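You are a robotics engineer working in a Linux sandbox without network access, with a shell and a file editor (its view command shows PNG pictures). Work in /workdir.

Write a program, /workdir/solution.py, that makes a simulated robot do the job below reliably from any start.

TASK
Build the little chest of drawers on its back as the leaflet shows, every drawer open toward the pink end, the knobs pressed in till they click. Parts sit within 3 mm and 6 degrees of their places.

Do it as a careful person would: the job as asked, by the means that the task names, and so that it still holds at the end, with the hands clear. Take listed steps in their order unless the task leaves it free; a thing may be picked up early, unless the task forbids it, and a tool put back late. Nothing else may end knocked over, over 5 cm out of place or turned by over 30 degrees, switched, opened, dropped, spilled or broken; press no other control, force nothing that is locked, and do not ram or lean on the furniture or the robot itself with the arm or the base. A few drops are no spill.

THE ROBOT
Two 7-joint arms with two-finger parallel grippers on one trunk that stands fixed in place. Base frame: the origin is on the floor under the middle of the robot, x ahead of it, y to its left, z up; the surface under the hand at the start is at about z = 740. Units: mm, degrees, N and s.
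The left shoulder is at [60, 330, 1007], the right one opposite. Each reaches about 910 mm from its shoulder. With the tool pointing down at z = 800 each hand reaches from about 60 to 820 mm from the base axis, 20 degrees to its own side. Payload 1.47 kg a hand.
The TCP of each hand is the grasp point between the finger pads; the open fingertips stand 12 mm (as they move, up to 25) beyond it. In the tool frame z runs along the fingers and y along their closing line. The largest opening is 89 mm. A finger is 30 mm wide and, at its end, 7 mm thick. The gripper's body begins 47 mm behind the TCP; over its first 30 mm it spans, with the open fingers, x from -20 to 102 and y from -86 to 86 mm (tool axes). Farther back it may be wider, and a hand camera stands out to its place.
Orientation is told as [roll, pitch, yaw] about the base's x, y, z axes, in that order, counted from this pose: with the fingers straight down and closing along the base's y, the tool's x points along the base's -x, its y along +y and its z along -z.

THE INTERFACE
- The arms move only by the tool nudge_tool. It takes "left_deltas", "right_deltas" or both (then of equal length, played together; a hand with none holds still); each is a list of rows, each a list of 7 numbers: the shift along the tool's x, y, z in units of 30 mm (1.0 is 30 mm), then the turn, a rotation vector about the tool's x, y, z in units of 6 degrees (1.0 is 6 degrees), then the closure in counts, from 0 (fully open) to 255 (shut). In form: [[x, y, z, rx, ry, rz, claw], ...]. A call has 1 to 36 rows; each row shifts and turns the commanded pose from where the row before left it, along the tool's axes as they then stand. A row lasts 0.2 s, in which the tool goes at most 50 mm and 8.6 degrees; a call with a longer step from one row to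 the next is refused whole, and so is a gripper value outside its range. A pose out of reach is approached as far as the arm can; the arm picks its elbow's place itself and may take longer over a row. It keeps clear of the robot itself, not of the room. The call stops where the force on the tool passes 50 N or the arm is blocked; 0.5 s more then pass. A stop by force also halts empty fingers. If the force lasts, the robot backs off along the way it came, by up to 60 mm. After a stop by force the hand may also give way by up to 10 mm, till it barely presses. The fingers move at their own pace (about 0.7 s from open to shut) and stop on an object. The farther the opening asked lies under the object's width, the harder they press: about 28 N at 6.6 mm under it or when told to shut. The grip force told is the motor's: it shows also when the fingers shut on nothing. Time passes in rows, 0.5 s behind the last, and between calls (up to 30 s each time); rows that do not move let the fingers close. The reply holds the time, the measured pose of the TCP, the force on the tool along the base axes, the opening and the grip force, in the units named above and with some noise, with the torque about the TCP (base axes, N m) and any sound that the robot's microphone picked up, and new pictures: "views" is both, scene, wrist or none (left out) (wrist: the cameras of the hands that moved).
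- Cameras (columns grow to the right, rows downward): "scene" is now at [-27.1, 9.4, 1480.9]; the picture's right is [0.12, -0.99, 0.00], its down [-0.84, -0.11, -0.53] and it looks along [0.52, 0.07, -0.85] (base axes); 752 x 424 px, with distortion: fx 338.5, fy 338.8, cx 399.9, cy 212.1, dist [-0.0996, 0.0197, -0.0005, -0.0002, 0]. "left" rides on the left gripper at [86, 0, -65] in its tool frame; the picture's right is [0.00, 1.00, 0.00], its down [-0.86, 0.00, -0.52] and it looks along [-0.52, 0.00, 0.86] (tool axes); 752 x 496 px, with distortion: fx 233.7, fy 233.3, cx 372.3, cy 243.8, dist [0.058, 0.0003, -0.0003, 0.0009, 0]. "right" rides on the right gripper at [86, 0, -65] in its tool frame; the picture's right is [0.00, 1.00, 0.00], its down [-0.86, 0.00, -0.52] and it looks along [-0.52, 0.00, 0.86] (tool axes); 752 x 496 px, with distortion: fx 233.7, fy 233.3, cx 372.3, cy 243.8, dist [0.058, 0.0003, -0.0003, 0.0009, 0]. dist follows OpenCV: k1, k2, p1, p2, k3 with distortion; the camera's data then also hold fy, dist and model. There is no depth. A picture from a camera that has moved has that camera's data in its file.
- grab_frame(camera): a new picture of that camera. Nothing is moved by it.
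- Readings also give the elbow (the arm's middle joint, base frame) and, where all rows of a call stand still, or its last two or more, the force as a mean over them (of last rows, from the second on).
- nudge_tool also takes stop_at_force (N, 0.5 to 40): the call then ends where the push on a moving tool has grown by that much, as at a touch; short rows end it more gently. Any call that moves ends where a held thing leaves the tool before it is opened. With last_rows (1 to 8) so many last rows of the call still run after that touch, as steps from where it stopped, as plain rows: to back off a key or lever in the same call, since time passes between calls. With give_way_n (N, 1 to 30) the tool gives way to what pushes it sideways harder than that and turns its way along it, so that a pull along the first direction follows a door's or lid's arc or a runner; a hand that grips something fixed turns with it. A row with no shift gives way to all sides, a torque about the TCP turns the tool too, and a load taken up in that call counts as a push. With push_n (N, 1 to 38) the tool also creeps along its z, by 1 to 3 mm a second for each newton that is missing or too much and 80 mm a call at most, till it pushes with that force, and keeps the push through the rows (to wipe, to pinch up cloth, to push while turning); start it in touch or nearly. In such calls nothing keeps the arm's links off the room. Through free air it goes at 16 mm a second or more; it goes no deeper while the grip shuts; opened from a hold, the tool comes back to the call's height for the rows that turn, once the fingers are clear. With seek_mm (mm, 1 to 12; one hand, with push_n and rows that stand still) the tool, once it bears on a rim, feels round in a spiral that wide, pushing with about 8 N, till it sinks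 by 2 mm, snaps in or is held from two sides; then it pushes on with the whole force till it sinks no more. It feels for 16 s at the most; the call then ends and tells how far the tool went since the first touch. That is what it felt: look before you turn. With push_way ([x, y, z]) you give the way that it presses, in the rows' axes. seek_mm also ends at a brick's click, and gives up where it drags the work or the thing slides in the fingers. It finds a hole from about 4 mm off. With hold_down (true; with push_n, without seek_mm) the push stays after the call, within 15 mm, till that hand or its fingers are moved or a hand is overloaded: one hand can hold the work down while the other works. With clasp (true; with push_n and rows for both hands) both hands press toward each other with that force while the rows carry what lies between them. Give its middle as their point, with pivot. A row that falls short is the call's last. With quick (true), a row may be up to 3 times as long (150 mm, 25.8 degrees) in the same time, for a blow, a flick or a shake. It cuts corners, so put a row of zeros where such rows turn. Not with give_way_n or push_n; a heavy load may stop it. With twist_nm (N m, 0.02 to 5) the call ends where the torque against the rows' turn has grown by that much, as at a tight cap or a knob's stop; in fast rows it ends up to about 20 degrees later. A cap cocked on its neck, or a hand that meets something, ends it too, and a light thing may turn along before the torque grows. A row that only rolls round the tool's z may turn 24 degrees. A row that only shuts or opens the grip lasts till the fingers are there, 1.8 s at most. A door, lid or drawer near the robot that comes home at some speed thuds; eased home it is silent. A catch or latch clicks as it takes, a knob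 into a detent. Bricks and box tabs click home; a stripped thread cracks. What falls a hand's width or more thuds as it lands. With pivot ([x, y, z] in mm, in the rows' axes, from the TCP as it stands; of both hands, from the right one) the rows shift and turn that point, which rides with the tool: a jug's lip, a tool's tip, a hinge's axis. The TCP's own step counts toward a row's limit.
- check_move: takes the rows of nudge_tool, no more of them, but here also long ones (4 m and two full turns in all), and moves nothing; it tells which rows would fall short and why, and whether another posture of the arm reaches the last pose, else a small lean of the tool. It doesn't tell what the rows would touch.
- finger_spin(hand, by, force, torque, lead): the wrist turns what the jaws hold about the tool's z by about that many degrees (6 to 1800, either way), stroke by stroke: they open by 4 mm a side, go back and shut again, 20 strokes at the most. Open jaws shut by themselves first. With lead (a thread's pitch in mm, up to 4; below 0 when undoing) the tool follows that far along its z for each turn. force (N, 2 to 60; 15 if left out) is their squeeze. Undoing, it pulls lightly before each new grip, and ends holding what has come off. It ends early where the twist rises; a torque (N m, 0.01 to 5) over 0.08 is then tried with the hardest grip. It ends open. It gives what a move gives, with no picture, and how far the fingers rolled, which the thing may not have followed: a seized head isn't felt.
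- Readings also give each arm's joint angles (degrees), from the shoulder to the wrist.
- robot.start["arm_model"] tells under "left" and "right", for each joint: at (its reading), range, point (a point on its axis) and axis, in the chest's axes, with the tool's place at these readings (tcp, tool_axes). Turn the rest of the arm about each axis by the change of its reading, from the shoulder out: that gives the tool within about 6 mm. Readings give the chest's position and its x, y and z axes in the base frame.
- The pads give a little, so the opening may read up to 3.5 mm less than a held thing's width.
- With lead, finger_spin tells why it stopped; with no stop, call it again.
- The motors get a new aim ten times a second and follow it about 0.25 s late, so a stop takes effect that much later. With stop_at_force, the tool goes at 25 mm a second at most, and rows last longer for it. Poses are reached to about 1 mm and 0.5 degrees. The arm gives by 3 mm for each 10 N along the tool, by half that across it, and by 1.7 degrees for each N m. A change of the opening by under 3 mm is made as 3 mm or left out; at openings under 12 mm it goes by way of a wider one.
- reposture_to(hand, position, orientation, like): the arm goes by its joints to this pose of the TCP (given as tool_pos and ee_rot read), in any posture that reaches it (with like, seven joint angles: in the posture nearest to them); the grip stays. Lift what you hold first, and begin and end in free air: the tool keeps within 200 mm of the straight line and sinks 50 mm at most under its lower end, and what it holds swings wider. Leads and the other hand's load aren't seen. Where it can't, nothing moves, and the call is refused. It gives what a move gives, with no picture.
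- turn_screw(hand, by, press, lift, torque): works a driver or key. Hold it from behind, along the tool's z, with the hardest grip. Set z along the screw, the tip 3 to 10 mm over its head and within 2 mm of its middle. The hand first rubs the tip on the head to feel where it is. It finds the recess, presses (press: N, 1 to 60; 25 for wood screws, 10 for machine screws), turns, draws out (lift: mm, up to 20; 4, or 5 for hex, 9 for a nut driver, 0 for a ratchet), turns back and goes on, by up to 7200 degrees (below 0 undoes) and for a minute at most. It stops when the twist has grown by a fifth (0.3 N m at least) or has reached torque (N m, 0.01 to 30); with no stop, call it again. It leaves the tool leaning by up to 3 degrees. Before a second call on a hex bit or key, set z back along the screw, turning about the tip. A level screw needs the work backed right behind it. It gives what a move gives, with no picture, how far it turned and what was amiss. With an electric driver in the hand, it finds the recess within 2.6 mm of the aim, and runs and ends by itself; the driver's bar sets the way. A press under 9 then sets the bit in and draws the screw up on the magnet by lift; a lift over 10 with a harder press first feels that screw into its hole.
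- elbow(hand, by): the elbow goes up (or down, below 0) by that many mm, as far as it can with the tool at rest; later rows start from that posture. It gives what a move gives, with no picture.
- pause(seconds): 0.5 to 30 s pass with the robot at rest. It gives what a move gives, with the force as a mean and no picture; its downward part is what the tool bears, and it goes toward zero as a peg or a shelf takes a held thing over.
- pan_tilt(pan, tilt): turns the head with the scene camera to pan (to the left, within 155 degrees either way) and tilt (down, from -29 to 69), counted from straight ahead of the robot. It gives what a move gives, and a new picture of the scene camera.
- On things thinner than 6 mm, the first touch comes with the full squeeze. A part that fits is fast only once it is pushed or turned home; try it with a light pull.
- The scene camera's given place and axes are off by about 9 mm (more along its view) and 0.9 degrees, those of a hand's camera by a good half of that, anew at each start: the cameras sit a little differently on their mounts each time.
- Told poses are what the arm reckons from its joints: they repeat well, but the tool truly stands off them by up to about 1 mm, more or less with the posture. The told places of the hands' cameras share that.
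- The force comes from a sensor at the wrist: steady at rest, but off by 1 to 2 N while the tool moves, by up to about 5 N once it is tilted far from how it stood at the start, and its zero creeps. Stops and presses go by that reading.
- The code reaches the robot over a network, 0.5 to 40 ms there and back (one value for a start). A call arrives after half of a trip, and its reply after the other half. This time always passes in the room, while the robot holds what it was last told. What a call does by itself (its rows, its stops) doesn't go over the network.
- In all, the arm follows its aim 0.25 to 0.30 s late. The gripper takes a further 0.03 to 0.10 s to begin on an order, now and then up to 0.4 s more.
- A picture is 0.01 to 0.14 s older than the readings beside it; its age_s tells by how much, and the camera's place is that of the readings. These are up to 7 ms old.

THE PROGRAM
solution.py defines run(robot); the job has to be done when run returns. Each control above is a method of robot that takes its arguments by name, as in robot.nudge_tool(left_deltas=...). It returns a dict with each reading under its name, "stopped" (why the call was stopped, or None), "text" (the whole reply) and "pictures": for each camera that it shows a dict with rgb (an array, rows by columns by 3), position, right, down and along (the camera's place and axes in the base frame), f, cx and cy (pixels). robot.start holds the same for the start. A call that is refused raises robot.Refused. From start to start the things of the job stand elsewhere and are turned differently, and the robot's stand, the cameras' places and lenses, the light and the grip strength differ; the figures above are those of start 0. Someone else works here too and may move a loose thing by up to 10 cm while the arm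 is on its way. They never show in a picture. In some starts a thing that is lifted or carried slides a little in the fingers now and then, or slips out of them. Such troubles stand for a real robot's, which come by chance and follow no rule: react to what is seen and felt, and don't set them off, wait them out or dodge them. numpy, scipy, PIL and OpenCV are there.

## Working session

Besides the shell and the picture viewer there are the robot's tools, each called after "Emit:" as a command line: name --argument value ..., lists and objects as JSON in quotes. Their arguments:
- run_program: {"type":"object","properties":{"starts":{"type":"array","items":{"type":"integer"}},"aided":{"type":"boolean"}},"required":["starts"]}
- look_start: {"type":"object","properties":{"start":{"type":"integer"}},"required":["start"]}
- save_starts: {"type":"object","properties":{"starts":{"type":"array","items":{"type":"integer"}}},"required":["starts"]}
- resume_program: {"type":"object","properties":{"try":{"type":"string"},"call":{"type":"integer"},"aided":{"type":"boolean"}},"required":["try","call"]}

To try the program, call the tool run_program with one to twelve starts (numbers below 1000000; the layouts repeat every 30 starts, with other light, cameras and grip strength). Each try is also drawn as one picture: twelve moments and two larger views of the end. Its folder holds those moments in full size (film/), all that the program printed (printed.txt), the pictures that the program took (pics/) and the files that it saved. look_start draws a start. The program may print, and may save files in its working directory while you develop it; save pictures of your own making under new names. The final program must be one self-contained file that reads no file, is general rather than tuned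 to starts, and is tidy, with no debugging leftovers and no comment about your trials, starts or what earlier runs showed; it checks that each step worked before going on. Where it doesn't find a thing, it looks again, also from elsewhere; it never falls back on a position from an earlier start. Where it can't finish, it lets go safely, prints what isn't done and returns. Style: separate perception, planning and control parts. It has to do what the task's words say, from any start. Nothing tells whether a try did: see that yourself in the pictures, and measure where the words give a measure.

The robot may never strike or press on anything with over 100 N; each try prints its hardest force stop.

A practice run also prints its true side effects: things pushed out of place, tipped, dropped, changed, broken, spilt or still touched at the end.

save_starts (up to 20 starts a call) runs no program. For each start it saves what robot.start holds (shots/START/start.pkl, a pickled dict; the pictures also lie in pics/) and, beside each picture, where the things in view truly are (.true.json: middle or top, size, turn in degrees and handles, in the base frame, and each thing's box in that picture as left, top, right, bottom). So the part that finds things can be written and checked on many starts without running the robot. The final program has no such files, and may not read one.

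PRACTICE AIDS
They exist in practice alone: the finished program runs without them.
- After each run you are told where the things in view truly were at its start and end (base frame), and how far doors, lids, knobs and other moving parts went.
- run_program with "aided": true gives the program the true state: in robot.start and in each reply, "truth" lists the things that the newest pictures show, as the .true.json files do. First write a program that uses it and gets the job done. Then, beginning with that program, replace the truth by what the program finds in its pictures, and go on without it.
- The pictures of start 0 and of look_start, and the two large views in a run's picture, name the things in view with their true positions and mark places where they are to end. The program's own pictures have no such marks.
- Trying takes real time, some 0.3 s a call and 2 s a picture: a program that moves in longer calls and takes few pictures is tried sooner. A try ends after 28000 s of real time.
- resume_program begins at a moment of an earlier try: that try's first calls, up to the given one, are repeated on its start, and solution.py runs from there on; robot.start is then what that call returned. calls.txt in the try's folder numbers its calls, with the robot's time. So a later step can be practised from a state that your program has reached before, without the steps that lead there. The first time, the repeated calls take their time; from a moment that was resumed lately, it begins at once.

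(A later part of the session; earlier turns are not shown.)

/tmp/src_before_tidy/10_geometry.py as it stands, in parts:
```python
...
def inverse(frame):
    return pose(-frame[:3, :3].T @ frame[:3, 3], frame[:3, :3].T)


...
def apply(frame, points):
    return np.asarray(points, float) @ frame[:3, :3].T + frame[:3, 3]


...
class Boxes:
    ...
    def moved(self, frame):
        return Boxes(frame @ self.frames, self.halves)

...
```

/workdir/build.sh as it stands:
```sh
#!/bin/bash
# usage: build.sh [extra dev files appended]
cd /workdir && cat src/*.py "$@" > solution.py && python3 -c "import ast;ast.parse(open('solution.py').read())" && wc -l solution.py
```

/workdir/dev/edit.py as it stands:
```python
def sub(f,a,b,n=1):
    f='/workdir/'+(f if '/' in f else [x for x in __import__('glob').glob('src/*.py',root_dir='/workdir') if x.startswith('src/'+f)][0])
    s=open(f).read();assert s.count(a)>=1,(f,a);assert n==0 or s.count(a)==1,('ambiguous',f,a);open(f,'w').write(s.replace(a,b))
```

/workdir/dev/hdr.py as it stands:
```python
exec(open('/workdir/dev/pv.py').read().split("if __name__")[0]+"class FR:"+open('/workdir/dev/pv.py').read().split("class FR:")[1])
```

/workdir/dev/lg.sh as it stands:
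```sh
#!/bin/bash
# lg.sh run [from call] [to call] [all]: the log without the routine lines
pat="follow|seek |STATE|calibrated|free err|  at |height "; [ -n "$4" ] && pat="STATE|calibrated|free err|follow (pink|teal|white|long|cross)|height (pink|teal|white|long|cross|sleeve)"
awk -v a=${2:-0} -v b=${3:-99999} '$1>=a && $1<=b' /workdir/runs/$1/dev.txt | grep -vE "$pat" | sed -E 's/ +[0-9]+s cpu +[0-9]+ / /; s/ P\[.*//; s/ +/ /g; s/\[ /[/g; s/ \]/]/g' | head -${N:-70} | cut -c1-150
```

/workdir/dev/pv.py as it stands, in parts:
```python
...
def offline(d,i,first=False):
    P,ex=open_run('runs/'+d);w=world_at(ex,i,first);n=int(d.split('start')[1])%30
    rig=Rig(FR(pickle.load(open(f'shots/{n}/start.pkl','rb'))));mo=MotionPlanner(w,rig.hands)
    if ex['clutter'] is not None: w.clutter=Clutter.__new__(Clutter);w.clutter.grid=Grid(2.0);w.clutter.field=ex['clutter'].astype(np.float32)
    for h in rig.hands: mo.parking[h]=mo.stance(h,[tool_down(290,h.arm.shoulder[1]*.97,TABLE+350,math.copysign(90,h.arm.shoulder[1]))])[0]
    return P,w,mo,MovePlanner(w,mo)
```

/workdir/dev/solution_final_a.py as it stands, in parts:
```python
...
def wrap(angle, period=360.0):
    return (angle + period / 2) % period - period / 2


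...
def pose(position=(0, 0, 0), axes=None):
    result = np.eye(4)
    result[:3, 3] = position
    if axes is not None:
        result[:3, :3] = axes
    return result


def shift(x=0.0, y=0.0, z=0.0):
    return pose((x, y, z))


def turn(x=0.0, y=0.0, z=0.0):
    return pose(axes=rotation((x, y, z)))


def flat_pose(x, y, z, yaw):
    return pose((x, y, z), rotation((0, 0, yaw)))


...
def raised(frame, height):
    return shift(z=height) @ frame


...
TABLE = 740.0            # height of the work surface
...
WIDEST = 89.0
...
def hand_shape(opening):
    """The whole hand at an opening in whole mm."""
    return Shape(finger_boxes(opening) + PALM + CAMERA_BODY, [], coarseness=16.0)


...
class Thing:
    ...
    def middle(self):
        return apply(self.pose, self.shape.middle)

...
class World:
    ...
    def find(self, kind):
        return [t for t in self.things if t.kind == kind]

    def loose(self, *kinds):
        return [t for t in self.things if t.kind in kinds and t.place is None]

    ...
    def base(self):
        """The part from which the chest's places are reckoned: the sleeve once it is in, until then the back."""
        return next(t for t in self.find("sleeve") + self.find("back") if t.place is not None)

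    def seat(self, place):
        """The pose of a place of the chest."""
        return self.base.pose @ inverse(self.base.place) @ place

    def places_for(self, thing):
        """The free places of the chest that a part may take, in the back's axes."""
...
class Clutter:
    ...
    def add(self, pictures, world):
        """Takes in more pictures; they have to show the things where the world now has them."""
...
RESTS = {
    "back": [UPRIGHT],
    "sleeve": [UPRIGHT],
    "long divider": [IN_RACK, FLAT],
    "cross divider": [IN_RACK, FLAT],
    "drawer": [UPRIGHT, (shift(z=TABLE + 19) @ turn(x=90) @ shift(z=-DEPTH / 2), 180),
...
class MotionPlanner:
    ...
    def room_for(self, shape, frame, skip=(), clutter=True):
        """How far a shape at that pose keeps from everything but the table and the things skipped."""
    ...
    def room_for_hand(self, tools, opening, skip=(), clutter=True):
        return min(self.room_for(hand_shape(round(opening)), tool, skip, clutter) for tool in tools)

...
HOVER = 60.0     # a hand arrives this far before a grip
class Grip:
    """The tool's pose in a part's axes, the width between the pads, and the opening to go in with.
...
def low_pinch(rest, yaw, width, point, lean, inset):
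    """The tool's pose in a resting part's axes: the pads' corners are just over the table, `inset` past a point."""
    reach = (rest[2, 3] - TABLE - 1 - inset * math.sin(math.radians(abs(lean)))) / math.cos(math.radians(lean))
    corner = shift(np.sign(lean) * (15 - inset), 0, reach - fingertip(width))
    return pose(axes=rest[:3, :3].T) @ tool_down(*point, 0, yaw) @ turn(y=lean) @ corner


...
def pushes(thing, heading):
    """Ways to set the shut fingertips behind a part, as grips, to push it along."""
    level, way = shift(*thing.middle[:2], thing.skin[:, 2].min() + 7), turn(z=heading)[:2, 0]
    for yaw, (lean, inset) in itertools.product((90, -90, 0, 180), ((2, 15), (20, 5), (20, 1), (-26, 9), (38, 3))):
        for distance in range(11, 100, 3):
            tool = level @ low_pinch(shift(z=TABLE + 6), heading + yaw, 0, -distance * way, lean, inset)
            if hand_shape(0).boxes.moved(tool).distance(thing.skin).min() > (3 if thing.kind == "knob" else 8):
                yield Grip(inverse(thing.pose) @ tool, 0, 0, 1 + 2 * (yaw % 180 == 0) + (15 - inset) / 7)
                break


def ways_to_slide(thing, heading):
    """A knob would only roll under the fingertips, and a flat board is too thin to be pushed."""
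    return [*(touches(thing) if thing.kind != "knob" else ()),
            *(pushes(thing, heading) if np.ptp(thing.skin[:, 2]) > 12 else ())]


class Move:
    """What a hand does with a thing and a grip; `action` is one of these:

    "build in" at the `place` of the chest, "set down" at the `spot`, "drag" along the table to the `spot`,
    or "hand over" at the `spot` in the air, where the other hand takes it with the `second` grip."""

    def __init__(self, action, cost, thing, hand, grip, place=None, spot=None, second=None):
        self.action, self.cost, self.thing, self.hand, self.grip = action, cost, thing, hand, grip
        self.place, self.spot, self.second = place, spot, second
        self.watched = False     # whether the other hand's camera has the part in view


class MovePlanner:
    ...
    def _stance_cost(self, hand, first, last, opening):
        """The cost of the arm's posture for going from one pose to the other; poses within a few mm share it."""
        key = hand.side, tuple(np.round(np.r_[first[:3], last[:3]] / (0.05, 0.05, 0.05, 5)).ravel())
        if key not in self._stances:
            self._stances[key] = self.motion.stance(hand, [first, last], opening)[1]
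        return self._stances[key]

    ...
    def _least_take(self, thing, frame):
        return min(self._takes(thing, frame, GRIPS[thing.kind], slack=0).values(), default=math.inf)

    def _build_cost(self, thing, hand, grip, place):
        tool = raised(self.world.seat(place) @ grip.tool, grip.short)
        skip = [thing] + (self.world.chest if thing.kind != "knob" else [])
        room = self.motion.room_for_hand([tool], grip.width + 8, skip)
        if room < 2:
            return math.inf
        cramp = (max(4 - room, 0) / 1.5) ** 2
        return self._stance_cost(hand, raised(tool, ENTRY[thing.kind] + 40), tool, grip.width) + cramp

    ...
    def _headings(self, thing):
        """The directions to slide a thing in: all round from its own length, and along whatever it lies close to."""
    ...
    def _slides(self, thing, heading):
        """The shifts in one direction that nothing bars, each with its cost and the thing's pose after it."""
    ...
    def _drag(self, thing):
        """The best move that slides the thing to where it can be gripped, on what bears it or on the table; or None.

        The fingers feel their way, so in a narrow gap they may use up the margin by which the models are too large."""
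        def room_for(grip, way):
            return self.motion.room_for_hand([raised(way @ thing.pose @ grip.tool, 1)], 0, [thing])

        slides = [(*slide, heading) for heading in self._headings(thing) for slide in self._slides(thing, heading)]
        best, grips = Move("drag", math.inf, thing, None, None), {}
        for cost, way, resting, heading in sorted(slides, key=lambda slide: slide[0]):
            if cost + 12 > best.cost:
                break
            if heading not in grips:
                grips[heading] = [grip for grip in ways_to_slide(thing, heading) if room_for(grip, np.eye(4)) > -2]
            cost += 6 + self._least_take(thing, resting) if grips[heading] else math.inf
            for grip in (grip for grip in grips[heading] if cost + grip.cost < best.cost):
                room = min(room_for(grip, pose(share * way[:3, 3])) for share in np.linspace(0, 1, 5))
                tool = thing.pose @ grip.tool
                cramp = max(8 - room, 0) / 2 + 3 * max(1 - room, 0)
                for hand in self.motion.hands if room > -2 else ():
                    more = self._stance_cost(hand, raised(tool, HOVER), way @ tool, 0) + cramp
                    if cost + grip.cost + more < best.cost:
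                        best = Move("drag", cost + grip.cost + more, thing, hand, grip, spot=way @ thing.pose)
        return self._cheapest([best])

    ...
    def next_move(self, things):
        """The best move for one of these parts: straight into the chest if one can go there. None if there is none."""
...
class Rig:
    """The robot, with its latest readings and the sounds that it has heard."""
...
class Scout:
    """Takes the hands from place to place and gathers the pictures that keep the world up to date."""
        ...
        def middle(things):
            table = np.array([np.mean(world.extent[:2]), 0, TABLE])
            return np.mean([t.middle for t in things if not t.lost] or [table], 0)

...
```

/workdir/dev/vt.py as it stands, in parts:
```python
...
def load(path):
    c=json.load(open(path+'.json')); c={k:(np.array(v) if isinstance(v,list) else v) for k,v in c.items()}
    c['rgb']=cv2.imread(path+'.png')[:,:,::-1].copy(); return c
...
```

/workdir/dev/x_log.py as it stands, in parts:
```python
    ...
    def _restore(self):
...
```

```bash
cd /workdir && cat > /tmp/q2.py <<'E'
exec(open('/workdir/dev/hdr.py').read())
import time,sys,multiprocessing as mp
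P,w,mo,pl=offline('068_start174',127)
k=w.loose('knob')[0];print(len(w.loose('knob')),k.middle)
rest=RESTS['knob'][0][0]
def put(x,y,yaw):
    F=flat_pose(0,0,0,yaw)@rest;k.pose=F;k.pose=shift(*(np.array([x,y])-k.middle[:2]))@F;k.lost=False
def job(a):
    put(*a);t=time.time();m=pl.next_move([k])
    if m is None: return ' ---- '
    d=(m.spot[:2,3]-k.pose[:2,3]) if m.action=='drag' else None
    return {'drag':'D','set down':'s','build in':'b'}[m.action]+'%2.0f'%m.cost+('/%4.0f'%math.degrees(math.atan2(d[1],d[0])) if d is not None else '')
xs=(700,730,760,790,820);ys=(-125,-140,-160);yaws=(0,60,120,180,240,300)
A=[(x,y,a) for y in ys for x in xs for a in yaws]
with mp.Pool(int(os.cpu_count())) as p: R=p.map(job,A,1)
for i in range(0,len(A),len(yaws)): print(A[i][:2],' '.join('%-9s'%r for r in R[i:i+len(yaws)]))
E
nproc; time OMP_NUM_THREADS=1 OPENBLAS_NUM_THREADS=1 python3 /tmp/q2.py
```

```text
2
2 [528.34 169.13 829.91]
(700, -125) b 1       b 3       s15       s17       s15       s15      
(730, -125)  ----      ----      ----      ----      ----      ----    
(760, -125)  ----      ----      ----      ----      ----      ----    
(790, -125)  ----      ----      ----      ----      ----      ----    
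(820, -125)  ----      ----      ----      ----      ----      ----    
(700, -140) b 1       b 3       s11       s10       s13       s12      
(730, -140) b 5       b 1        ----     s25       D25/-178  s26      
(760, -140)  ----      ----      ----      ----      ----      ----    
(790, -140)  ----     s10        ----     s25        ----      ----    
(820, -140)  ----     s10        ----      ----      ----      ----    
(700, -160) b 1       b 3       b 1       s 9       s 8       b 4      
(730, -160) s13       b 0       b 0       s13       s17       s16      
(760, -160) s13       b 0       s19       s14       s19       D13/-120 
(790, -160) s17       b 0       s17       s19       s10       s17      
(820, -160) s19       s10       s19       s19       s10       s19      
real	3m48.140s
user	6m56.574s
sys	0m22.784s
```

```bash
cd /workdir && sed -i "s/offline('068_start174',127)/offline('068_start174',130)/" /tmp/q2.py && time OMP_NUM_THREADS=1 OPENBLAS_NUM_THREADS=1 python3 /tmp/q2.py
```

```text
1 [ 775.26 -155.72  747.  ]
(700, -125) b 1       b 3       s15       s17       s15       s15      
(730, -125)  ----     b 3        ----      ----      ----      ----    
(760, -125)  ----      ----      ----      ----      ----      ----    
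(790, -125)  ----      ----      ----      ----      ----      ----    
(820, -125)  ----      ----      ----      ----      ----      ----    
(700, -140) b 1       b 3       b 0       s10       s 7       s12      
(730, -140) b 4       b 0       b 3       s13       D15/ -30  s26      
(760, -140) s17       s11       s16       s17        ----      ----    
(790, -140)  ----     s10        ----     s25        ----      ----    
(820, -140)  ----     s10        ----      ----      ----      ----    
(700, -160) b 1       b 3       b 0       s 7       s 7       b 4      
(730, -160) b 1       b 0       b 0       s10       s 8       s13      
(760, -160) s11       b 0       s14       s14       s10       s15      
(790, -160) s17       b 0       s17       s19       s10       s17      
(820, -160) s19       s10       s19       s19       s10       s19      
real	2m31.509s
user	4m37.959s
sys	0m17.164s
```

```bash
cd /workdir && cat > /tmp/q3.py <<'E'
exec(open('/workdir/dev/hdr.py').read())
P,w,mo,pl=offline('068_start174',130)
k=w.loose('knob')[0];k.pose=pickle.load(open('/tmp/k174.pkl','rb'));k.lost=False
for h in pl._headings(k):
    S=list(pl._slides(k,h))
    G=ways_to_slide(k,h)
    out=[]
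    for i,g in enumerate(G):
        tool=k.pose@g.tool
        r=mo.room_for_hand([raised(tool,1)],0,[k])
        if r>-12: out.append('%d:r%.0f/%s'%(i,r,'%.1f'%min(pl._stance_cost(hd,raised(tool,HOVER),pose(40*turn(z=h)[:3,0])@tool,0) for hd in mo.hands)))
    print('%4.0f'%wrap(h,360),len(S),'take',['%.0f'%pl._least_take(k,s[2]) for s in S[1::4]],' '.join(out))
E
python3 /tmp/q3.py; grep -n "KNOB_PROFILE =" -A2 src/20_models.py; grep -n "RESTS" src/*.py | head -3
```

```text
  94 1 take [] 0:r2/inf 1:r-0/0.0 2:r-4/0.0 3:r-5/inf 4:r0/0.0 5:r2/inf 6:r-2/inf 7:r-5/inf 8:r-3/0.5 9:r-3/inf 10:r-1/inf 13:r36/inf 19:r13/inf
 124 1 take [] 1:r-8/0.0 2:r-11/0.0 4:r11/0.0 8:r11/0.0 10:r-10/inf 13:r31/inf 16:r-2/inf 17:r-2/inf 19:r7/inf
 154 2 take ['inf'] 4:r-5/0.0 8:r19/0.0 13:r-0/inf 16:r-5/inf 17:r-4/inf 19:r-9/inf
-176 10 take ['8', '5', '4'] 8:r9/inf
-146 12 take ['3', '1', '0'] 8:r-9/inf
-116 18 take ['5', '1', '1', '0', '0'] 
 -86 18 take ['5', '4', '4', '4', '4'] 
 -56 18 take ['5', '5', '5', '5', '6'] 
 -26 14 take ['9', '6', '6', '6'] 3:r-5/0.0 9:r-8/0.0
   4 9 take ['inf', 'inf'] 3:r11/inf 5:r-11/inf 6:r-1/inf 7:r-1/inf 9:r6/inf 13:r13/0.3 16:r4/0.0 17:r5/0.0 19:r11/0.0
  34 2 take ['inf'] 0:r-10/inf 3:r19/inf 5:r-12/inf 6:r5/inf 7:r1/inf 9:r18/inf 10:r-4/inf 13:r27/0.1 16:r-9/0.0 17:r-8/0.0 19:r7/0.0
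  64 1 take [] 0:r-1/inf 1:r-8/0.3 2:r-9/0.5 3:r9/inf 5:r0/inf 6:r-1/inf 7:r-3/inf 9:r9/inf 10:r-6/inf 13:r35/0.0 16:r-10/0.0 17:r-11/0.0 19:r14/0.0
   2 13 take ['inf', 'inf', 'inf'] 3:r10/inf 5:r-10/inf 6:r-0/inf 7:r-0/inf 9:r6/inf 13:r11/0.2 16:r3/0.0 17:r4/0.0 19:r11/0.0
  92 1 take [] 0:r2/inf 1:r-1/0.0 2:r-1/0.0 3:r-1/inf 4:r-1/0.0 5:r2/inf 6:r2/inf 7:r-4/inf 8:r-4/0.4 9:r-1/inf 10:r-0/inf 13:r36/inf 19:r13/inf
-178 10 take ['inf', '7', '4'] 8:r10/inf
 -88 18 take ['5', '4', '4', '4', '4'] 
16:KNOB_PROFILE = np.array([(4.5, 6.0), (3.5, 7.0), (-4.5, 7.0), (-6.3, 3.2), (-9.5, 3.2), (-9.5, 5.3), (-11.5, 5.3),
17-                         (-11.5, 2.1), (-16.7, 2.1), (-17.5, 1.4)])
18-KNOB_RADIUS, KNOB_TOP, KNOB_COLLAR, KNOB_TIP = 7.0, 4.5, 11.5, 17.5
src/40_parts.py:9:RESTS = {
src/42_fallen.py:113:        frames += [shift(*centre[:2], level) @ rest for rest, _ in RESTS["knob"]]
src/45_tracking.py:194:        found = search(pictures, *self._looks(thing), rests or RESTS[thing.kind], self.world, self._mates(thing), tries)
```

```bash
cd /workdir && cat dev/edit.py; grep -n "def spun" -A6 src/*.py; grep -n "def turn" -A4 src/10_geometry.py; cat > /tmp/e1.py <<'E'
exec(open('/workdir/dev/edit.py').read())
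sub('60','''    """Ways to set the shut fingertips behind a part, as grips, to push it along."""
    level, way = shift(*thing.middle[:2], thing.skin[:, 2].min() + 7), turn(z=heading)[:2, 0]
    for yaw, (lean, inset) in itertools.product((90, -90, 0, 180), ((2, 15), (20, 5), (20, 1), (-26, 9), (38, 3))):
        for distance in range(11, 100, 3):
            tool = level @ low_pinch(shift(z=TABLE + 6), heading + yaw, 0, -distance * way, lean, inset)
            if hand_shape(0).boxes.moved(tool).distance(thing.skin).min() > (3 if thing.kind == "knob" else 8):
                yield Grip(inverse(thing.pose) @ tool, 0, 0, 1 + 2 * (yaw % 180 == 0) + (15 - inset) / 7)
                break
''','''    """Ways to set the shut fingertips behind a part, as grips, to push it along.

    A hand that is raked forward over the part draws it in from farther away."""
    fingers, skin, way = hand_shape(0), thing.skin, turn(z=heading)
    stances = (90, 0, 1), (-90, 0, 1), (0, 0, 3), (180, 0, 3), (90, 20, 3), (-90, 20, 3)
    leans = (2, 15), (20, 5), (20, 1), (-26, 9), (-20, 16), (38, 3)
    for (yaw, rake, cost), (lean, inset) in itertools.product(stances, leans):
        slanted = way @ turn(y=rake) @ low_pinch(shift(z=TABLE + 6), yaw, 0, (0, 0), lean, inset)
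        over = shift(*thing.middle[:2], skin[:, 2].min() + 2 - apply(slanted, fingers.skin)[:, 2].min()) @ slanted
        for distance in range(11, 100, 3):
            tool = pose(-distance * way[:3, 0]) @ over
            if fingers.boxes.moved(tool).distance(skin).min() > (3 if thing.kind == "knob" else 8):
                yield Grip(inverse(thing.pose) @ tool, 0, 0, cost + abs(15 - inset) / 7)
                break
''')
E
cp -r src /tmp/src_final_a; cp -r src dev/src_final_a; python3 /tmp/e1.py; cat dev/base.py | head -20; python3 /tmp/q3.py | cut -c1-200
```

```text
def sub(f,a,b,n=1):
    f='/workdir/'+(f if '/' in f else [x for x in __import__('glob').glob('src/*.py',root_dir='/workdir') if x.startswith('src/'+f)][0])
    s=open(f).read();assert s.count(a)>=1,(f,a);assert n==0 or s.count(a)==1,('ambiguous',f,a);open(f,'w').write(s.replace(a,b))
src/45_tracking.py:7:def spun(frame, shape, axis):
src/45_tracking.py-8-    """The pose turned half round one of its own axes, about the shape's middle."""
src/45_tracking.py-9-    return frame @ pose(shape.middle) @ turn(*(180 * np.eye(3)[axis])) @ pose(-shape.middle)
src/45_tracking.py-10-
src/45_tracking.py-11-
src/45_tracking.py-12-def face_unevenness(pictures, frame, side, screens):
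src/45_tracking.py-13-    """How unevenly lit a drawer's big face is in its best view: an open side is uneven. None without such a view."""
40:def turn(x=0.0, y=0.0, z=0.0):
41-    return pose(axes=rotation((x, y, z)))
42-
43-
44-def flat_pose(x, y, z, yaw):
import glob,sys,pickle,json,time,os
os.chdir('/workdir')
for _f in sorted(glob.glob('src/*.py')): exec(compile(open(_f).read(),_f,'exec'))
sys.path.insert(0,'dev'); import vt
np.set_printoptions(suppress=True,precision=2,linewidth=170)
def overlay(p,items,k=2,box=None,gamma=1):
    im=cv2.resize(p.rgb,None,fx=k,fy=k,interpolation=cv2.INTER_CUBIC)
    if gamma!=1: im=(255*(im/255.)**gamma).astype(np.uint8)
    for it in items:
        if isinstance(it,np.ndarray): uv=p.project(it);col=(255,255,0)
        else: o=Outline(p,*it);uv=p.project(apply(it[1],o.points));col=(255,0,0)
        for u in uv: cv2.circle(im,(int(round((u[0]+.5)*k-.5)),int(round((u[1]+.5)*k-.5))),1 if k>2 else 0,col,-1)
    if box: im=im[box[1]*k:box[3]*k,box[0]*k:box[2]*k]
    return im
def box_edges(B,sp=2):
    out=[]
    for F,h in zip(B.frames,B.halves):
        for a,b in np.array(wire_box(h[0],h[1],-h[2],h[2])):
            out.append(apply(F,np.linspace(a,b,int(np.linalg.norm(a-b)/sp)+2)))
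    return np.concatenate(out)
  94 1 take [] 0:r2/inf 1:r-0/0.0 2:r-4/0.0 3:r-5/inf 4:r-5/inf 5:r0/0.0 6:r2/inf 7:r-2/inf 8:r-5/inf 9:r-3/0.5 10:r-3/0.9 11:r-3/inf 12:r-1/inf 15:r36/inf 16:r36/inf 23:r13/inf
 124 1 take [] 1:r-8/0.0 2:r-11/0.0 5:r11/0.0 9:r11/0.0 10:r9/0.2 12:r-10/inf 15:r31/inf 16:r25/inf 19:r-2/inf 20:r-2/inf 23:r7/inf 33:r-5/0.3 34:r-5/0.6
 154 2 take ['inf'] 5:r-5/0.0 9:r19/0.0 10:r15/0.0 15:r-0/inf 16:r-5/inf 19:r-5/inf 20:r-4/inf 23:r-9/inf 29:r-7/0.0 33:r9/0.0 34:r4/0.0
-176 10 take ['8', '5', '4'] 9:r9/inf 10:r9/inf 25:r-11/0.0 26:r-11/0.0 29:r5/0.0 33:r9/0.0 34:r10/0.0
-146 12 take ['3', '1', '0'] 9:r-9/inf 10:r-11/inf 25:r-11/inf 29:r-9/inf 33:r-6/inf 34:r-1/inf
-116 18 take ['5', '1', '1', '0', '0'] 
 -86 18 take ['5', '4', '4', '4', '4'] 
 -56 18 take ['5', '5', '5', '5', '6'] 4:r-10/0.3 27:r-11/0.0 28:r-9/0.1 35:r-12/0.0
 -26 14 take ['9', '6', '6', '6'] 3:r-5/0.0 4:r3/0.0 11:r-8/0.0 27:r-4/inf 28:r1/inf 35:r-7/inf
   4 9 take ['inf', 'inf'] 3:r11/inf 4:r11/inf 6:r-11/inf 7:r-1/inf 8:r-1/inf 11:r6/inf 15:r13/0.3 16:r4/0.7 19:r4/0.0 20:r5/0.0 23:r11/0.0 27:r11/inf 28:r9/inf
  34 2 take ['inf'] 0:r-10/inf 3:r19/inf 4:r15/inf 6:r-12/inf 7:r5/inf 8:r1/inf 11:r18/inf 12:r-4/inf 15:r27/0.1 16:r19/0.3 19:r-9/0.0 20:r-8/0.0 23:r7/0.0 27:r2/inf 28:r-2/inf 31:r-12/inf 35:r-11/inf
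  64 1 take [] 0:r-1/inf 1:r-8/0.3 2:r-9/0.5 3:r9/inf 4:r4/inf 6:r0/inf 7:r-1/inf 8:r-3/inf 11:r9/inf 12:r-6/inf 15:r35/0.0 16:r30/0.0 19:r-10/0.0 20:r-11/0.0 23:r14/0.0
   2 13 take ['inf', 'inf', 'inf'] 3:r10/inf 4:r10/inf 6:r-10/inf 7:r-0/inf 8:r-0/inf 11:r6/inf 15:r11/0.2 16:r3/0.6 19:r3/0.0 20:r4/0.0 23:r11/0.0 27:r10/inf 28:r10/inf
  92 1 take [] 0:r2/inf 1:r-1/0.0 2:r-1/0.0 3:r-1/inf 4:r-4/inf 5:r-1/0.0 6:r2/inf 7:r2/inf 8:r-4/inf 9:r-4/0.4 10:r-4/0.9 11:r-1/inf 12:r-0/inf 15:r36/inf 16:r36/inf 23:r13/inf
-178 10 take ['inf', '7', '4'] 9:r10/inf 10:r10/inf 29:r5/0.0 33:r10/0.0 34:r10/0.0
 -88 18 take ['5', '4', '4', '4', '4'] 
```

```bash
cd /workdir && cat > /tmp/e1.py <<'E'
exec(open('/workdir/dev/edit.py').read())
sub('60','''    leans = (2, 15), (20, 5), (20, 1), (-26, 9), (-20, 16), (38, 3)
    for (yaw, rake, cost), (lean, inset) in itertools.product(stances, leans):
''','''    for (yaw, rake, cost), (lean, inset) in itertools.product(stances, ((2, 15), (20, 5), (20, 1), (-26, 9), (38, 3))):
''')
sub('60','''    def _build_cost(self, thing, hand, grip, place):''','''    def _take_after_slide(self, thing, frame):
        """The cost of taking the thing from where it is slid to. A knob rolls, and may end up pointing any way."""
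        if thing.kind != "knob":
            return self._least_take(thing, frame)
        middle, costs = apply(frame, thing.shape.middle), []
        for yaw in (0, 90, 180, 270):
            costs.append(self._least_take(thing, pose(middle) @ turn(z=yaw) @ pose(-middle) @ frame))
            if costs[0] == math.inf:
                return math.inf
        return np.minimum(costs, 40).mean()

    def _build_cost(self, thing, hand, grip, place):''')
sub('60','''            cost += 6 + self._least_take(thing, resting) if''','''            cost += 6 + self._take_after_slide(thing, resting) if''')
E
python3 /tmp/e1.py; sed -i "s|+('/%4.0f'%math.degrees(math.atan2(d\[1\],d\[0\])) if d is not None else '')|+('/%4.0f/%.0f t%.0f'%(math.degrees(math.atan2(d[1],d[0])),np.linalg.norm(d),time.time()-t) if d is not None else '')|; s/%-9s/%-18s/; s/ys=(-125,-140,-160)/ys=(-130,-140,-150)/" /tmp/q2.py; time OMP_NUM_THREADS=1 OPENBLAS_NUM_THREADS=1 python3 /tmp/q2.py
```

```text
1 [ 775.26 -155.72  747.  ]
(700, -130) b 1                b 3                s15                s16                s 9                s14               
(730, -130) D27/ -30/30 t23    b 0                s21                D29/ 180/40 t21    D28/ 180/40 t17    D28/ -30/140 t15  
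(760, -130) D31/-178/60 t9     s22                s22                D32/-178/70 t9     D30/-178/70 t6     D32/-178/70 t4    
(790, -130) D28/-178/90 t11    D28/-178/100 t13   D27/-178/100 t17   D29/-178/90 t11    D27/-178/100 t8    D29/-178/100 t6   
(820, -130)  ----              D25/-178/120 t10    ----               ----               ----              D27/-178/120 t6   
(700, -140) b 1                b 3                b 0                s10                s 7                s12               
(730, -140) b 4                b 0                b 3                s13                D16/ -30/30 t13    s26               
(760, -140) s17                s11                s16                s17                D16/-178/60 t2     D17/-178/60 t3    
(790, -140) D17/ 180/90 t6     s10                D16/-178/90 t2     s25                D16/-178/90 t4     D17/-178/90 t4    
(820, -140) D18/ 180/120 t5    s10                D18/ 180/120 t16   D19/ 180/110 t7    D19/ 180/120 t11   D18/-178/120 t8   
(700, -150) b 1                b 3                b 0                s 7                s 7                s10               
(730, -150) b 1                b 0                b 1                s10                s13                s15               
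(760, -150) s11                b 0                s15                s14                s12                s15               
(790, -150) s18                s10                s17                s20                s11                s17               
(820, -150) s25                s10                s20                s22                D14/ -30/10 t9     s20               
real	4m1.212s
user	7m25.115s
sys	0m27.140s
```

```bash
cd /workdir && cat dev/x_r164.py dev/x_resume.py; cat src/80_job.py; sed -n 1,75p src/70_control.py
```

```text
def _Ri4(self,robot):
    class W:
        start={**_R['readings'],**robot.start};Refused=robot.Refused
        def __getattr__(s,k): return getattr(robot,k)
    _Ri(self,W());_state['rig']=self
Rig.__init__=_Ri4
def _restore2(self):
    _restore(self);_state['began']=True
    j=_state['job'];w=j.world;h=j.rig.hands[0]
    for x in j.rig.hands: x.aim=x.tool;x.claw=255*(1-x.opening/WIDEST) if x.opening>8 else 255
    s=w.find('sleeve')[0];g=GRIPS['sleeve'][12]
    if 4<h.opening<8: h.hold(s,inverse(g.tool));j.move=Move('build in',0,s,h,g)
    else: s.place=w.places_for(s)[0];s.pose=w.find('back')[0].pose@s.place
    if h.opening<=4:
        d=w.find('long divider')[0];g=FITTING['long divider'][0];h.hold(d,inverse(g.tool));j.move=Move('build in',0,d,h,g)
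        self.park(h);raise Failed('test of giving up')
Scout.survey=_restore2
STOP_AFTER='long divider'
RESUME=('061_start164',31,47)

# ======================================================================================
# Control: getting about and looking
# ======================================================================================


class Scout:
    """Takes the hands from place to place and gathers the pictures that keep the world up to date."""

    def __init__(self, rig, world, motion):
        self.rig, self.world, self.motion, self.tracker = rig, world, motion, Tracker(world)

    def _stride(self, hand, joints, tool=None):
        """One leg of a route. A leg that the robot refuses is gone in two halves."""
        try:
            stopped = hand.reposture(joints, tool)
        except Refused:
            if np.abs(joints - hand.joints).max() < 20:
                raise
            self._stride(hand, (hand.joints + joints) / 2)
            self._stride(hand, joints, tool)
            return
        if stopped:
            raise Failed(f"the {hand.side} arm was stopped on its way: {stopped}")

    def _drive(self, hand, joints, tool=None):
        """Takes the arm by its joints to a posture. Tells whether it found a free way."""
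        for attempt in (0, 1, 3, 5):
            route = self.motion.route(hand, joints, attempt)
            if route is not None:
                with contextlib.suppress(Refused):
                    for stop in route:
                        self._stride(hand, stop, tool if stop is route[-1] else None)
                    return True
        return False

    def park(self, hand):
        joints = self.motion.parking[hand]
        there = np.abs(hand.joints - joints)[3:].max() < 10 and gap(hand.tool, hand.arm.body(joints)[0][0])[0] < 20
        if not there and not self._drive(hand, joints):
            raise Refused(f"the {hand.side} arm has no free way back")

    def travel(self, hand, tool, then=(), alone=True):
        """Brings the tool to a pose, in a posture that leads straight on to the further poses."""
        joints, _ = self.motion.stance(hand, [tool, *then], hand.opening, hand.cargo)
        if joints is None:
            raise Refused(f"the {hand.side} hand can't get there")
        if alone:
            self.park(self.motion.other(hand))
        if not self._drive(hand, joints, tool):
            raise Refused(f"the {hand.side} arm has no free way")

    def view(self, hand, point, yaw, height, slant=0.3):
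        """A list with a picture of that point; it is empty if the hand can't get there."""
        tool = self.motion.lookout(hand, point, yaw, height, slant)
        if tool is not None:
            with contextlib.suppress(Refused):
                self.travel(hand, tool)
                if hand.load is None and hand.opening < WIDEST - 3:
                    hand.set_opening(WIDEST)
                return [hand.look()]
        return []

    def close_views(self, point, yaws, height, slant=0.3):
        """Pictures by the nearer empty hand; the yaws are counted from looking back toward its shoulder."""
        hand = min(self.rig.hands, key=lambda h: (h.load is not None, np.linalg.norm(h.arm.shoulder - point)))
        away = point - hand.arm.shoulder
        ahead = math.degrees(math.atan2(away[1], away[0])) + 180
        return [picture for yaw in yaws for picture in self.view(hand, point, ahead + yaw, height, slant)]

    def watch(self, hand, board):
        """Brings the hand to where it sees the board in the other hand from the side. Tells whether it got there."""
        hand.set_opening(WIDEST)
        for leaning in (True, False):
            joints = self.motion.side_view(hand, board, leaning)
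            if joints is not None and self._drive(hand, joints):
                return True
        return False

    def overview(self):
        """Pictures of the whole table: by the head, or else by the hands from high up."""
        for hand in self.rig.hands:
            self.park(hand)
        (left, right), x = self.rig.hands, np.dot(self.world.extent[:2], (0.75, 0.25))
        views = (left, 370, 90), (left, 170, -90), (right, -100, -90)
        return self.rig.turn_head(5, 54) or [
            picture for hand, y, yaw in views for picture in self.view(hand, np.array([x, y, TABLE]), yaw, 340)]

    def _measure_room(self, pictures, margin):
        self.world.extent, fixtures = measure_room(pictures)
        if self.world.extent is None:
            raise Failed("the table was not seen")
        self.world.fixtures = fixtures.grown(margin)

    def survey(self):
        """Finds the room and the parts, and calibrates the cameras on the drawers."""
        world, tracker, (left, right) = self.world, self.tracker, self.rig.hands
        first = self.rig.first_pictures()
        if measure_room(first)[0] is None:
            first += self.rig.turn_head(30, 54) + self.rig.turn_head(-20, 54)
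        self._measure_room(first, 25)
        for hand in self.rig.hands:
            waiting = tool_down(290, hand.arm.shoulder[1] * 0.97, TABLE + 350, math.copysign(90, hand.arm.shoulder[1]))
            joints = self.motion.stance(hand, [waiting])[0]
            self.motion.parking[hand] = hand.joints if joints is None else joints
        scene = self.overview()
        self._measure_room(first + scene, 25)
        frame_parts, drawers = world.find("back") + world.find("sleeve"), world.find("drawer")
        coloured = [t for t in drawers if t.colour != "white"]
        for thing in frame_parts + coloured:
            tracker.glimpse(thing, scene)

        def middle(things):
            table = np.array([np.mean(world.extent[:2]), 0, TABLE])
            return np.mean([t.middle for t in things if not t.lost] or [table], 0)

        back, sleeve, group = middle(frame_parts[:1]), middle(frame_parts[1:]), middle(coloured)
        rack = (rack_spots(scene, world, world.solids().grown(5)) or [sleeve])[0]
        flank = np.array([world.extent[0] + 150, right.arm.shoulder[1] - 150, TABLE])
        rounds = {left: [((sleeve + rack) / 2, 100, 230), (group + (0, 40, 0), 45, 170), (group + (0, 40, 0), 180, 210),
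                         (group + (0, 40, 0), -90, 160), (back, -90, 220)],
                  right: [(flank, -90, 330), (group, -90, 170), (group + (200, 0, 0), -40, 220),
                          (group + (60, 0, 0), 180, 210), (group, 90, 160),
                          ((back + group) / 2 + (150, 0, 0), 130, 220)]}
        pictures = [p for hand, views in rounds.items() for view in views for p in self.view(hand, *view)]
        for thing in coloured + world.find("strip"):
            tracker.glimpse(thing, pictures)
        calibrate_on_holes(pictures + scene, [t for t in coloured if not t.lost])
        self._measure_room(pictures, 0)
        for thing in coloured + frame_parts + [t for t in drawers if t not in coloured] + world.find("strip"):
            if thing.lost or not tracker.follow(thing, pictures):
                thing.lost = True
                tracker.seek(thing, pictures, [UPRIGHT])
        calibrate_on_holes(pictures + scene, [t for t in drawers if not t.lost])
        tracker.seek_in_rack(world.loose(*DIVIDERS), pictures)
        for thing in world.find("knob"):
            tracker.seek(thing, pictures, RESTS["knob"][:1])
        world.clutter = Clutter(pictures, world)

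    def survey_knobs(self):
        """Looks closely at the knobs and at what lies round them."""
        knobs, pictures = [t for t in self.world.loose("knob") if not t.lost], []
        for yaw in (60, -60):
            looked = []
            for knob in sorted(knobs, key=lambda t: t.middle[1] * yaw):
                if all(np.linalg.norm(knob.middle - point) > 90 for point in looked):
                    looked.append(np.mean([t.middle for t in knobs if np.linalg.norm(t.middle - knob.middle) < 120], 0))
                    pictures += self.close_views(looked[-1], [yaw], 100)
        for knob in knobs:
            knob.lost = not self.tracker.follow(knob, pictures)
        self.world.clutter.add(pictures, self.world)

    def _stations(self, thing):
        """Where to look for a lost thing: where it was last, where the head sees its like, and all over the table."""
        if thing.pose[2, 3] > 0:
            yield thing.middle
        for _, frame in self.tracker.candidates(thing, self.overview(), tries=2)[:2]:
            yield apply(frame, thing.shape.middle)
        x0, _, y0, y1 = self.world.extent
        for y, x in itertools.product(np.linspace(y1 - 130, max(y0, -500) + 100, 4), (x0 + 130, x0 + 380)):
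            yield np.array([x, y, TABLE])

    def _found_in(self, thing, pictures, near, reach):
        if thing.place is not None:
            return self.tracker.seek(thing, pictures)
        if thing.kind in DIVIDERS and self.world.rack.lost:
            unseen = [t for t in self.world.loose(*DIVIDERS) if t.lost]
            if self.tracker.seek_in_rack(unseen or [thing], pictures):
                return True
        return self.tracker.seek_anyhow(thing, pictures, near, reach)

    def look_for(self, thing):
        """Finds a lost thing, and makes sure of it from closer by."""
        for point in self._stations(thing):
            pictures = self.close_views(point, (60, -60, 170), 220, 0.6)
            if len(pictures) > 1 and self._found_in(thing, pictures, point, 190):
                closer = self.close_views(thing.middle, (-100, 80), thing.skin[:, 2].max() - TABLE + 110, 0.5)
                if self._found_in(thing, closer + pictures[:2], thing.middle, 30):
                    for other in self.world.loose(*ENTRY) + [self.world.base]:
                        if other is not thing and not other.lost and np.linalg.norm(other.middle - thing.middle) < 170:
                            self.tracker.follow(other, closer + pictures)
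                    return
            thing.lost = True
        thing.troubles += 2
        raise Failed(f"the {thing} was not found")

# ======================================================================================
# Control: the robot and its hands
# ======================================================================================


class Failed(Exception):
    """A step did not work out; the message says how."""


class Refused(Failed):
    """A move was not made: the robot refused it, or there is no free way."""


class Rig:
    """The robot, with its latest readings and the sounds that it has heard."""

    def __init__(self, robot):
        self.robot, self.readings = robot, dict(robot.start)
        self.head, self.sounds = Camera(), []
        self.hands = [Hand(self, "left"), Hand(self, "right")]

    def call(self, control, **arguments):
        try:
            reply = getattr(self.robot, control)(**arguments)
        except self.robot.Refused as refusal:
            raise Refused(f"{control} was refused: {refusal}") from refusal
        self.readings.update(reply)
        self.sounds += re.findall(r"^heard: (.*)", reply.get("text", ""), re.MULTILINE)
        for hand in self.hands:
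            if hand.load is not None:
                hand.load.pose = hand.tool @ hand.grip
        return reply

    @property
    def clicked(self):
        return any("snap" in sound or "click" in sound for sound in self.sounds)

    def screens(self, but=None):
        """Boxes round the arms and hands, which hide what lies behind them."""
        boxes = Boxes()
        for hand in self.hands:
            if hand is not but:
                balls = hand.arm.body(hand.joints)[1][0]
                boxes += Boxes([pose(b) for b in balls], np.tile(ARM_BALLS[:, 4:], 3))
                boxes += hand_shape(round(hand.opening)).boxes.moved(hand.tool).grown(10)
        return boxes

    def _from_head(self, pictures):
        """A list with the scene camera's picture; it is empty if that camera hangs far off in the room."""
        near = "scene" in pictures and np.linalg.norm(pictures["scene"]["position"][:2]) < 1000
        return [Picture(pictures["scene"], self.head, screens=self.screens())] if near else []

    def first_pictures(self):
        pictures = self.robot.start["pictures"]
        return self._from_head(pictures) + [hand.picture(pictures[hand.side]) for hand in self.hands]

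    def turn_head(self, pan, tilt):
        """A list with the head's picture in that direction; it is empty if there is no head to turn."""
        try:
            return self._from_head(self.call("pan_tilt", pan=pan, tilt=tilt)["pictures"])
        except Refused:
            return []


class Hand:
    """One arm with its gripper and camera. `aim` is the commanded pose, `grip` the load's pose in the tool's axes."""

    def __init__(self, rig, side):
        self.rig, self.side = rig, side
        chest = pose(rig.readings["chest position"], np.array(rig.readings["chest axes"]).T)
        self.arm = Arm(rig.readings["arm_model"][side], chest)
        self.camera = Camera()
        self.aim = self.tool
        self.claw = 0.0
```

```bash
cd /workdir && cat > dev/x_r174.py <<'E'

def _Ri4(self,robot):
    class W:
        start={**_R['readings'],**robot.start};Refused=robot.Refused
        def __getattr__(s,k): return getattr(robot,k)
    _Ri(self,W());_state['rig']=self
Rig.__init__=_Ri4
def _restore2(self):
    _restore(self)
    j=_state['job'];w=j.world
    for x in j.rig.hands: x.aim=x.tool;x.claw=255*(1-x.opening/WIDEST) if x.opening>8 else 255
    K=w.find('knob')
    for k in K: k.place=None
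    for k,p in zip(K,[(558,69),(571,110),(583,152),(527,170),(502,88)]):
        k.place=min(w.places_for(k),key=lambda pl:np.linalg.norm(w.seat(pl)[:2,3]-p));k.pose=w.seat(k.place);k.lost=False
    K[-1].pose=pickle.load(open('/workdir/dev/k174.pkl','rb'));K[-1].lost=True
Scout.survey=_restore2
E
cp /tmp/k174.pkl dev/; echo "RESUME=('068_start174',618,687)" > dev/x_resume.py; ./build.sh dev/x_resume.py dev/x_common.py dev/x_log.py dev/x_r174.py
```

```text
3201 solution.py
```

Emit:
resume_program --try "067_start174" --call 687 --aided true

```text
start 174: the program ran to its end; ended at 1490 s after 95 calls; force stops 0; side effects: none; picture: runs/069_start174/film.png
truly, at the start (base frame, mm): gold chest back middle [540.0, 118.0, 748.0], turned -18.0 degrees; blue chest sleeve middle [464.0, 305.0, 770.0], turned 167.0 degrees; two-slot divider middle [589.0, 300.0, 776.0], turned -90.0 degrees; one-slot divider middle [626.0, 300.0, 776.0], turned -90.0 degrees; one-slot divider middle [662.0, 300.0, 776.0], turned -90.0 degrees; pink little drawer middle [360.0, 26.0, 770.0], turned -94.0 degrees; pink little drawer middle [435.0, -17.0, 770.0], turned -86.0 degrees; white little drawer middle [526.0, -27.0, 770.0], turned -3.0 degrees; white little drawer middle [529.0, -131.0, 770.0], turned -106.0 degrees; teal little drawer middle [392.0, -171.0, 770.0], turned 135.0 degrees; teal little drawer middle [479.0, -213.0, 770.0], turned -72.0 degrees; drawer knob middle [593.0, -160.0, 747.0], turned 156.0 degrees; drawer knob middle [586.0, -210.0, 747.0], turned 139.0 degrees; drawer knob middle [613.0, -283.0, 747.0], turned -116.0 degrees; drawer knob middle [734.0, -139.0, 747.0], turned -139.0 degrees; drawer knob middle [610.0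, -31.0, 747.0], turned 144.0 degrees
truly, at the end (base frame, mm): gold chest back middle [543.0, 119.0, 748.0], turned -17.0 degrees; blue chest sleeve middle [543.0, 119.0, 773.0], turned 163.0 degrees; two-slot divider middle [543.0, 119.0, 773.0], turned 73.0 degrees; one-slot divider middle [536.0, 99.0, 773.0], turned 162.0 degrees; one-slot divider middle [549.0, 140.0, 773.0], turned 163.0 degrees; pink little drawer middle [528.0, 170.0, 773.0], turned 163.0 degrees; pink little drawer middle [583.0, 152.0, 773.0], turned 163.0 degrees; white little drawer middle [515.0, 128.0, 773.0], turned 163.0 degrees; white little drawer middle [571.0, 110.0, 773.0], turned 162.0 degrees; teal little drawer middle [502.0, 88.0, 773.0], turned 163.0 degrees; teal little drawer middle [558.0, 69.0, 773.0], turned 163.0 degrees; drawer knob middle [571.0, 110.0, 808.0], turned -72.0 degrees; drawer knob middle [502.0, 88.0, 808.0], turned 133.0 degrees; drawer knob middle [583.0, 152.0, 808.0], turned 164.0 degrees; drawer knob middle [515.0, 128.0, 808.0], turned 175.0 degrees; drawer knob middle [528.0, 170.0, 808.0], turned 174.0 degrees
The chest is built.
```

```bash
cd /workdir && N=50 dev/lg.sh 069_start174 0 9999; python3 - <<'E'
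exec(open('/workdir/dev/base.py').read())
exec(open('/workdir/dev/x_common.py').read())
# knob positions in all layouts
for n in range(30):
    K=set()
    for f in glob.glob(f'shots/{n}/pics/*.true.json'):
        t=json.load(open(f));t=t['things'] if isinstance(t,dict) else t
        for x in t:
            if x['name']=='drawer knob': K.add(tuple(int(v) for v in x['centre']))
    print(n,sorted(K,key=lambda k:-k[0])[:3])
E
```

```text
 696 p2 anyhow knob True [781.71 -141.38 747.] up[1. 0. 0.] terr [0.71 -1.38 -0.] 91.0
 704 p4 anyhow knob True [781.86 -140.89 747.] up[1. 0. 0.] terr [0.86 -0.89 0.] 91.0
 704 p4 PLAN drag knob [781.86 -140.89 747.] right g- c14.2 spot [701.62 -142.78 747.]
 707 p4 shut 0.0 g22.9
 722 p7 anyhow knob True [704.28 -144.24 747.] up[1. 0. 0.] terr [0.28 -1.24 0.] 91.0
 730 p9 anyhow knob True [704.28 -144.24 747.] up[1. 0. 0.] terr [0.28 -1.24 0.] 91.0
 730 p9 PLAN set down knob [704.28 -144.24 747.] right g2 c7.8 spot [385. -165. 747.]
 738 p11 shut 14.0 g19.6
 743 p12 held1 knob d[0.53 0.18 0.02 0. 0. 0.] terr [-0.65 -0.6 -0.1] 90.0
 746 p12 guard 3 stop err[0.09 0.46 1.5 -0.14 0.14 -0.01] F[0.8 0.2 -0.2]
 750 p13 PLAN build in knob [380.4 -161.3 747.] right g0 c0.0 place [29.5 0.] -15
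 758 p15 shut 14.0 g19.3
 763 p16 held1 knob d[0.06 0.15 0.51 -0. 0. 0.] terr [1.29 -0.59 0.61] 93.4
 765 p17 held1 knob d[0. -0.32 0.04 0. 0. 0.] terr [1.37 -0.82 0.21] 93.3
 767 p17 guard 3 stop err[0.71 0.26 2.45 0.14 0.14 -0.15] F[-0.2 0.5 2.1]
 768 p17 HEARD ['snap']
 768 p17 STOP nudge_tool stopped in row 3 (right hand): it sank and bears again, or is held from two sides; the commanded pose is now the measured one
 768 p17 press 15 {'seek_mm': 2} d[0.8 -0.3 -7.3] F[-0.2 0.1 2.6]
 782 p19 END 401 MB ['rack', 'strip']
0 [(595, -277, 747), (580, -211, 747), (498, -49, 747)]
1 [(649, -244, 747), (638, 33, 747), (635, 119, 747)]
2 [(795, -195, 747), (765, -149, 747), (725, -63, 747)]
3 [(709, -242, 747), (649, 28, 747), (552, 204, 747)]
4 [(723, -108, 747), (709, -151, 747), (695, -57, 747)]
5 [(661, -201, 747), (636, -240, 747), (531, -54, 747)]
6 [(655, -204, 747), (634, 169, 747), (613, 34, 747)]
7 [(693, -57, 747), (589, 100, 747), (515, -53, 747)]
8 [(828, -207, 747), (764, -268, 747), (742, -103, 747)]
9 [(784, -193, 747), (655, 200, 747), (625, -88, 747)]
10 [(820, -85, 747), (745, -190, 747), (669, 139, 747)]
11 [(629, -83, 747), (599, 88, 747), (541, -131, 747)]
12 [(679, -22, 747), (664, 109, 747), (630, 231, 747)]
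13 [(595, 256, 747), (505, -110, 747), (473, -271, 747)]
14 [(835, -211, 747), (790, -151, 747), (633, -83, 747)]
15 [(697, -150, 747), (655, 203, 747), (585, 2, 747)]
16 [(597, -67, 747), (588, -192, 747), (452, -91, 747)]
17 [(654, -193, 747), (631, 144, 747), (630, -107, 747)]
18 [(628, -111, 747), (597, -201, 747), (551, 177, 747)]
19 [(699, 237, 747), (696, 180, 747), (691, 85, 747)]
20 [(564, 199, 747), (564, 309, 747), (514, -92, 747)]
21 [(765, -33, 747), (713, -97, 747), (683, -196, 747)]
22 [(784, -79, 747), (682, 212, 747), (661, 271, 747)]
23 [(594, 28, 747), (508, -191, 747), (490, -86, 747)]
24 [(734, -139, 747), (613, -283, 747), (610, -31, 747)]
25 [(700, -182, 747), (654, -185, 747), (594, -106, 747)]
26 [(717, -228, 747), (650, -285, 747), (637, 19, 747)]
27 [(644, -242, 747), (573, 71, 747), (512, -158, 747)]
28 [(637, -76, 747), (585, 206, 747), (492, 223, 747)]
29 [(716, -205, 747), (634, 28, 747), (630, -12, 747)]
```

```bash
cd /workdir && ./build.sh && cat dev/brittle.py; for r in runs/0[4-6]*; do [ -f $r/log.pkl ] && echo -n "$(basename $r):$(grep -c 'PLAN.*knob' $r/dev.txt) "; done
```

```text
3013 solution.py
exec(open('/workdir/dev/pv.py').read().split("if __name__")[0]+"class FR:"+open('/workdir/dev/pv.py').read().split("class FR:")[1])
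# for every layout: how hard is each knob to take, with the chest built, under small errors of the estimates
import time
done=set();rg=np.random.default_rng(0)
for d in sorted(glob.glob('runs/0*_start*'),reverse=True):
    n=int(d.split('start')[1])%30
    if n in done or n%2!=int(sys.argv[1]) or not os.path.exists(d+'/log.pkl'): continue
    try: ex=pickle.load(open(d+'/log.pkl','rb'))[1];S=ex['snap']
    except Exception: continue
    ok=[s for s in S if sum(k=='drawer' and pl is not None for k,c,F,pl,l in s[2])==6 and sum(k=='knob' and pl is None and not l and F[2,3]<750 for k,c,F,pl,l in s[2])==6]
    if not ok: continue
    try: P,w,mo,pl=offline(os.path.basename(d),ok[0][0])
    except Exception as e: continue
    done.add(n);out=[]
    for k in w.loose('knob'):
        F=k.pose.copy();m=k.middle;cs=[]
        for r in range(4):
            k.pose=pose(m+(rg.normal(0,1),rg.normal(0,1),0))@turn(z=rg.normal(0,6))@pose(-m)@F
            cs.append(min(pl._takes(k,k.pose,GRIPS['knob'],daring=True,slack=0).values(),default=99))
        k.pose=F
        if max(cs)>7: out.append((m[:2].round().tolist(),np.round(cs).tolist()))
    print(n,os.path.basename(d),out,flush=True)
print('missing',[n for n in range(int(sys.argv[1]),30,2) if n not in done])
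040_start10:9 040_start13:0 040_start14:13 040_start19:10 040_start7:8 040_start8:10 041_start13:9 041_start14:10 041_start15:10 041_start16:9 041_start17:8 041_start18:7 042_start20:7 042_start21:0 042_start22:10 042_start23:8 042_start24:8 042_start25:9 042_start26:8 043_start21:10 044_start24:3 045_start0:8 045_start1:7 045_start2:8 045_start20:21 045_start27:9 045_start28:11 045_start6:8 046_start29:9 048_start20:6 051_start133:10 052_start130:9 052_start131:8 052_start132:9 052_start133:9 052_start134:9 053_start130:0 053_start131:0 053_start132:0 053_start133:0 053_start134:0 054_start104:12 054_start111:7 054_start114:0 054_start133:9 054_start134:10 054_start97:8 056_start1003:8 056_start1004:10 056_start1008:7 056_start1009:12 056_start1011:7 056_start114:18 061_start164:0 062_start164:0 063_start164:0 064_start164:0 065_start164:0 068_start174:12 069_start174:3 
```

```bash
cd /workdir && cat > dev/cov2.py <<'E'
exec(open('/workdir/dev/hdr.py').read())
import time,collections
runs='040_start10 040_start14 040_start19 040_start8 041_start15 042_start22 043_start21 045_start2 056_start1009 056_start1004 068_start174 045_start6'.split()[int(sys.argv[1])::2]
rg=np.random.default_rng(int(sys.argv[1]));C=collections.Counter()
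for d in runs:
    ex=pickle.load(open('runs/'+d+'/log.pkl','rb'))[1];S=ex['snap']
    ok=[s for s in S if sum(k=='drawer' and pl is not None for k,c,F,pl,l in s[2])==6 and sum(k=='knob' and pl is None for k,c,F,pl,l in s[2])==6]
    P,w,mo,pl=offline(d,ok[-1][0])
    K=w.loose('knob')
    for k in K: k.lost=True
    k=K[0];k.lost=False;n=0
    while n<int(sys.argv[2]):
        k.pose=flat_pose(rg.uniform(450,850),rg.uniform(-300,320),0,rg.uniform(0,360))@RESTS['knob'][0][0]
        r=mo.room_for(k.shape,raised(k.pose,1),[k]);rf=w.fixtures.distance(k.skin).min()
        if not (1<r<25 and (rf<35 or n%3==0)): continue
        n+=1;t=time.time();m=pl.next_move([k]);C[m and m.action]+=1
        if m is None or m.cost>25: print(d,k.middle[:2].round(),'yaw %.0f'%math.degrees(math.atan2(-k.pose[1,2],-k.pose[0,2])),'room %.0f fix %.0f'%(r,rf),{str(o):round(o.shape.hull.moved(o.pose).distance(k.skin).min()) for o in w.things if o.kind in('rack','strip','back') and not o.lost and o.shape.hull.moved(o.pose).distance(k.skin).min()<70},m and (m.action,round(m.cost)),'t%.0f'%(time.time()-t),flush=True)
print(C)
E
export OMP_NUM_THREADS=1 OPENBLAS_NUM_THREADS=1; (timeout 560 python3 dev/cov2.py 0 15 > /tmp/c0.txt 2>&1 &  timeout 560 python3 dev/cov2.py 1 15 > /tmp/c1.txt 2>&1; wait); cat /tmp/c0.txt /tmp/c1.txt
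```

```text
040_start10 [794. -38.] yaw -7 room 2 fix 2 {} None t4
040_start10 [828. -54.] yaw 59 room 20 fix 20 {} None t34
041_start15 [840. -94.] yaw -63 room 14 fix 14 {} None t18
043_start21 [769. -23.] yaw -11 room 9 fix 9 {} ('drag', 34) t12
040_start8 [ 834. -154.] yaw 59 room 7 fix 7 {} None t12
040_start8 [758. 133.] yaw -41 room 3 fix 3 {'back': 21} None t8
```

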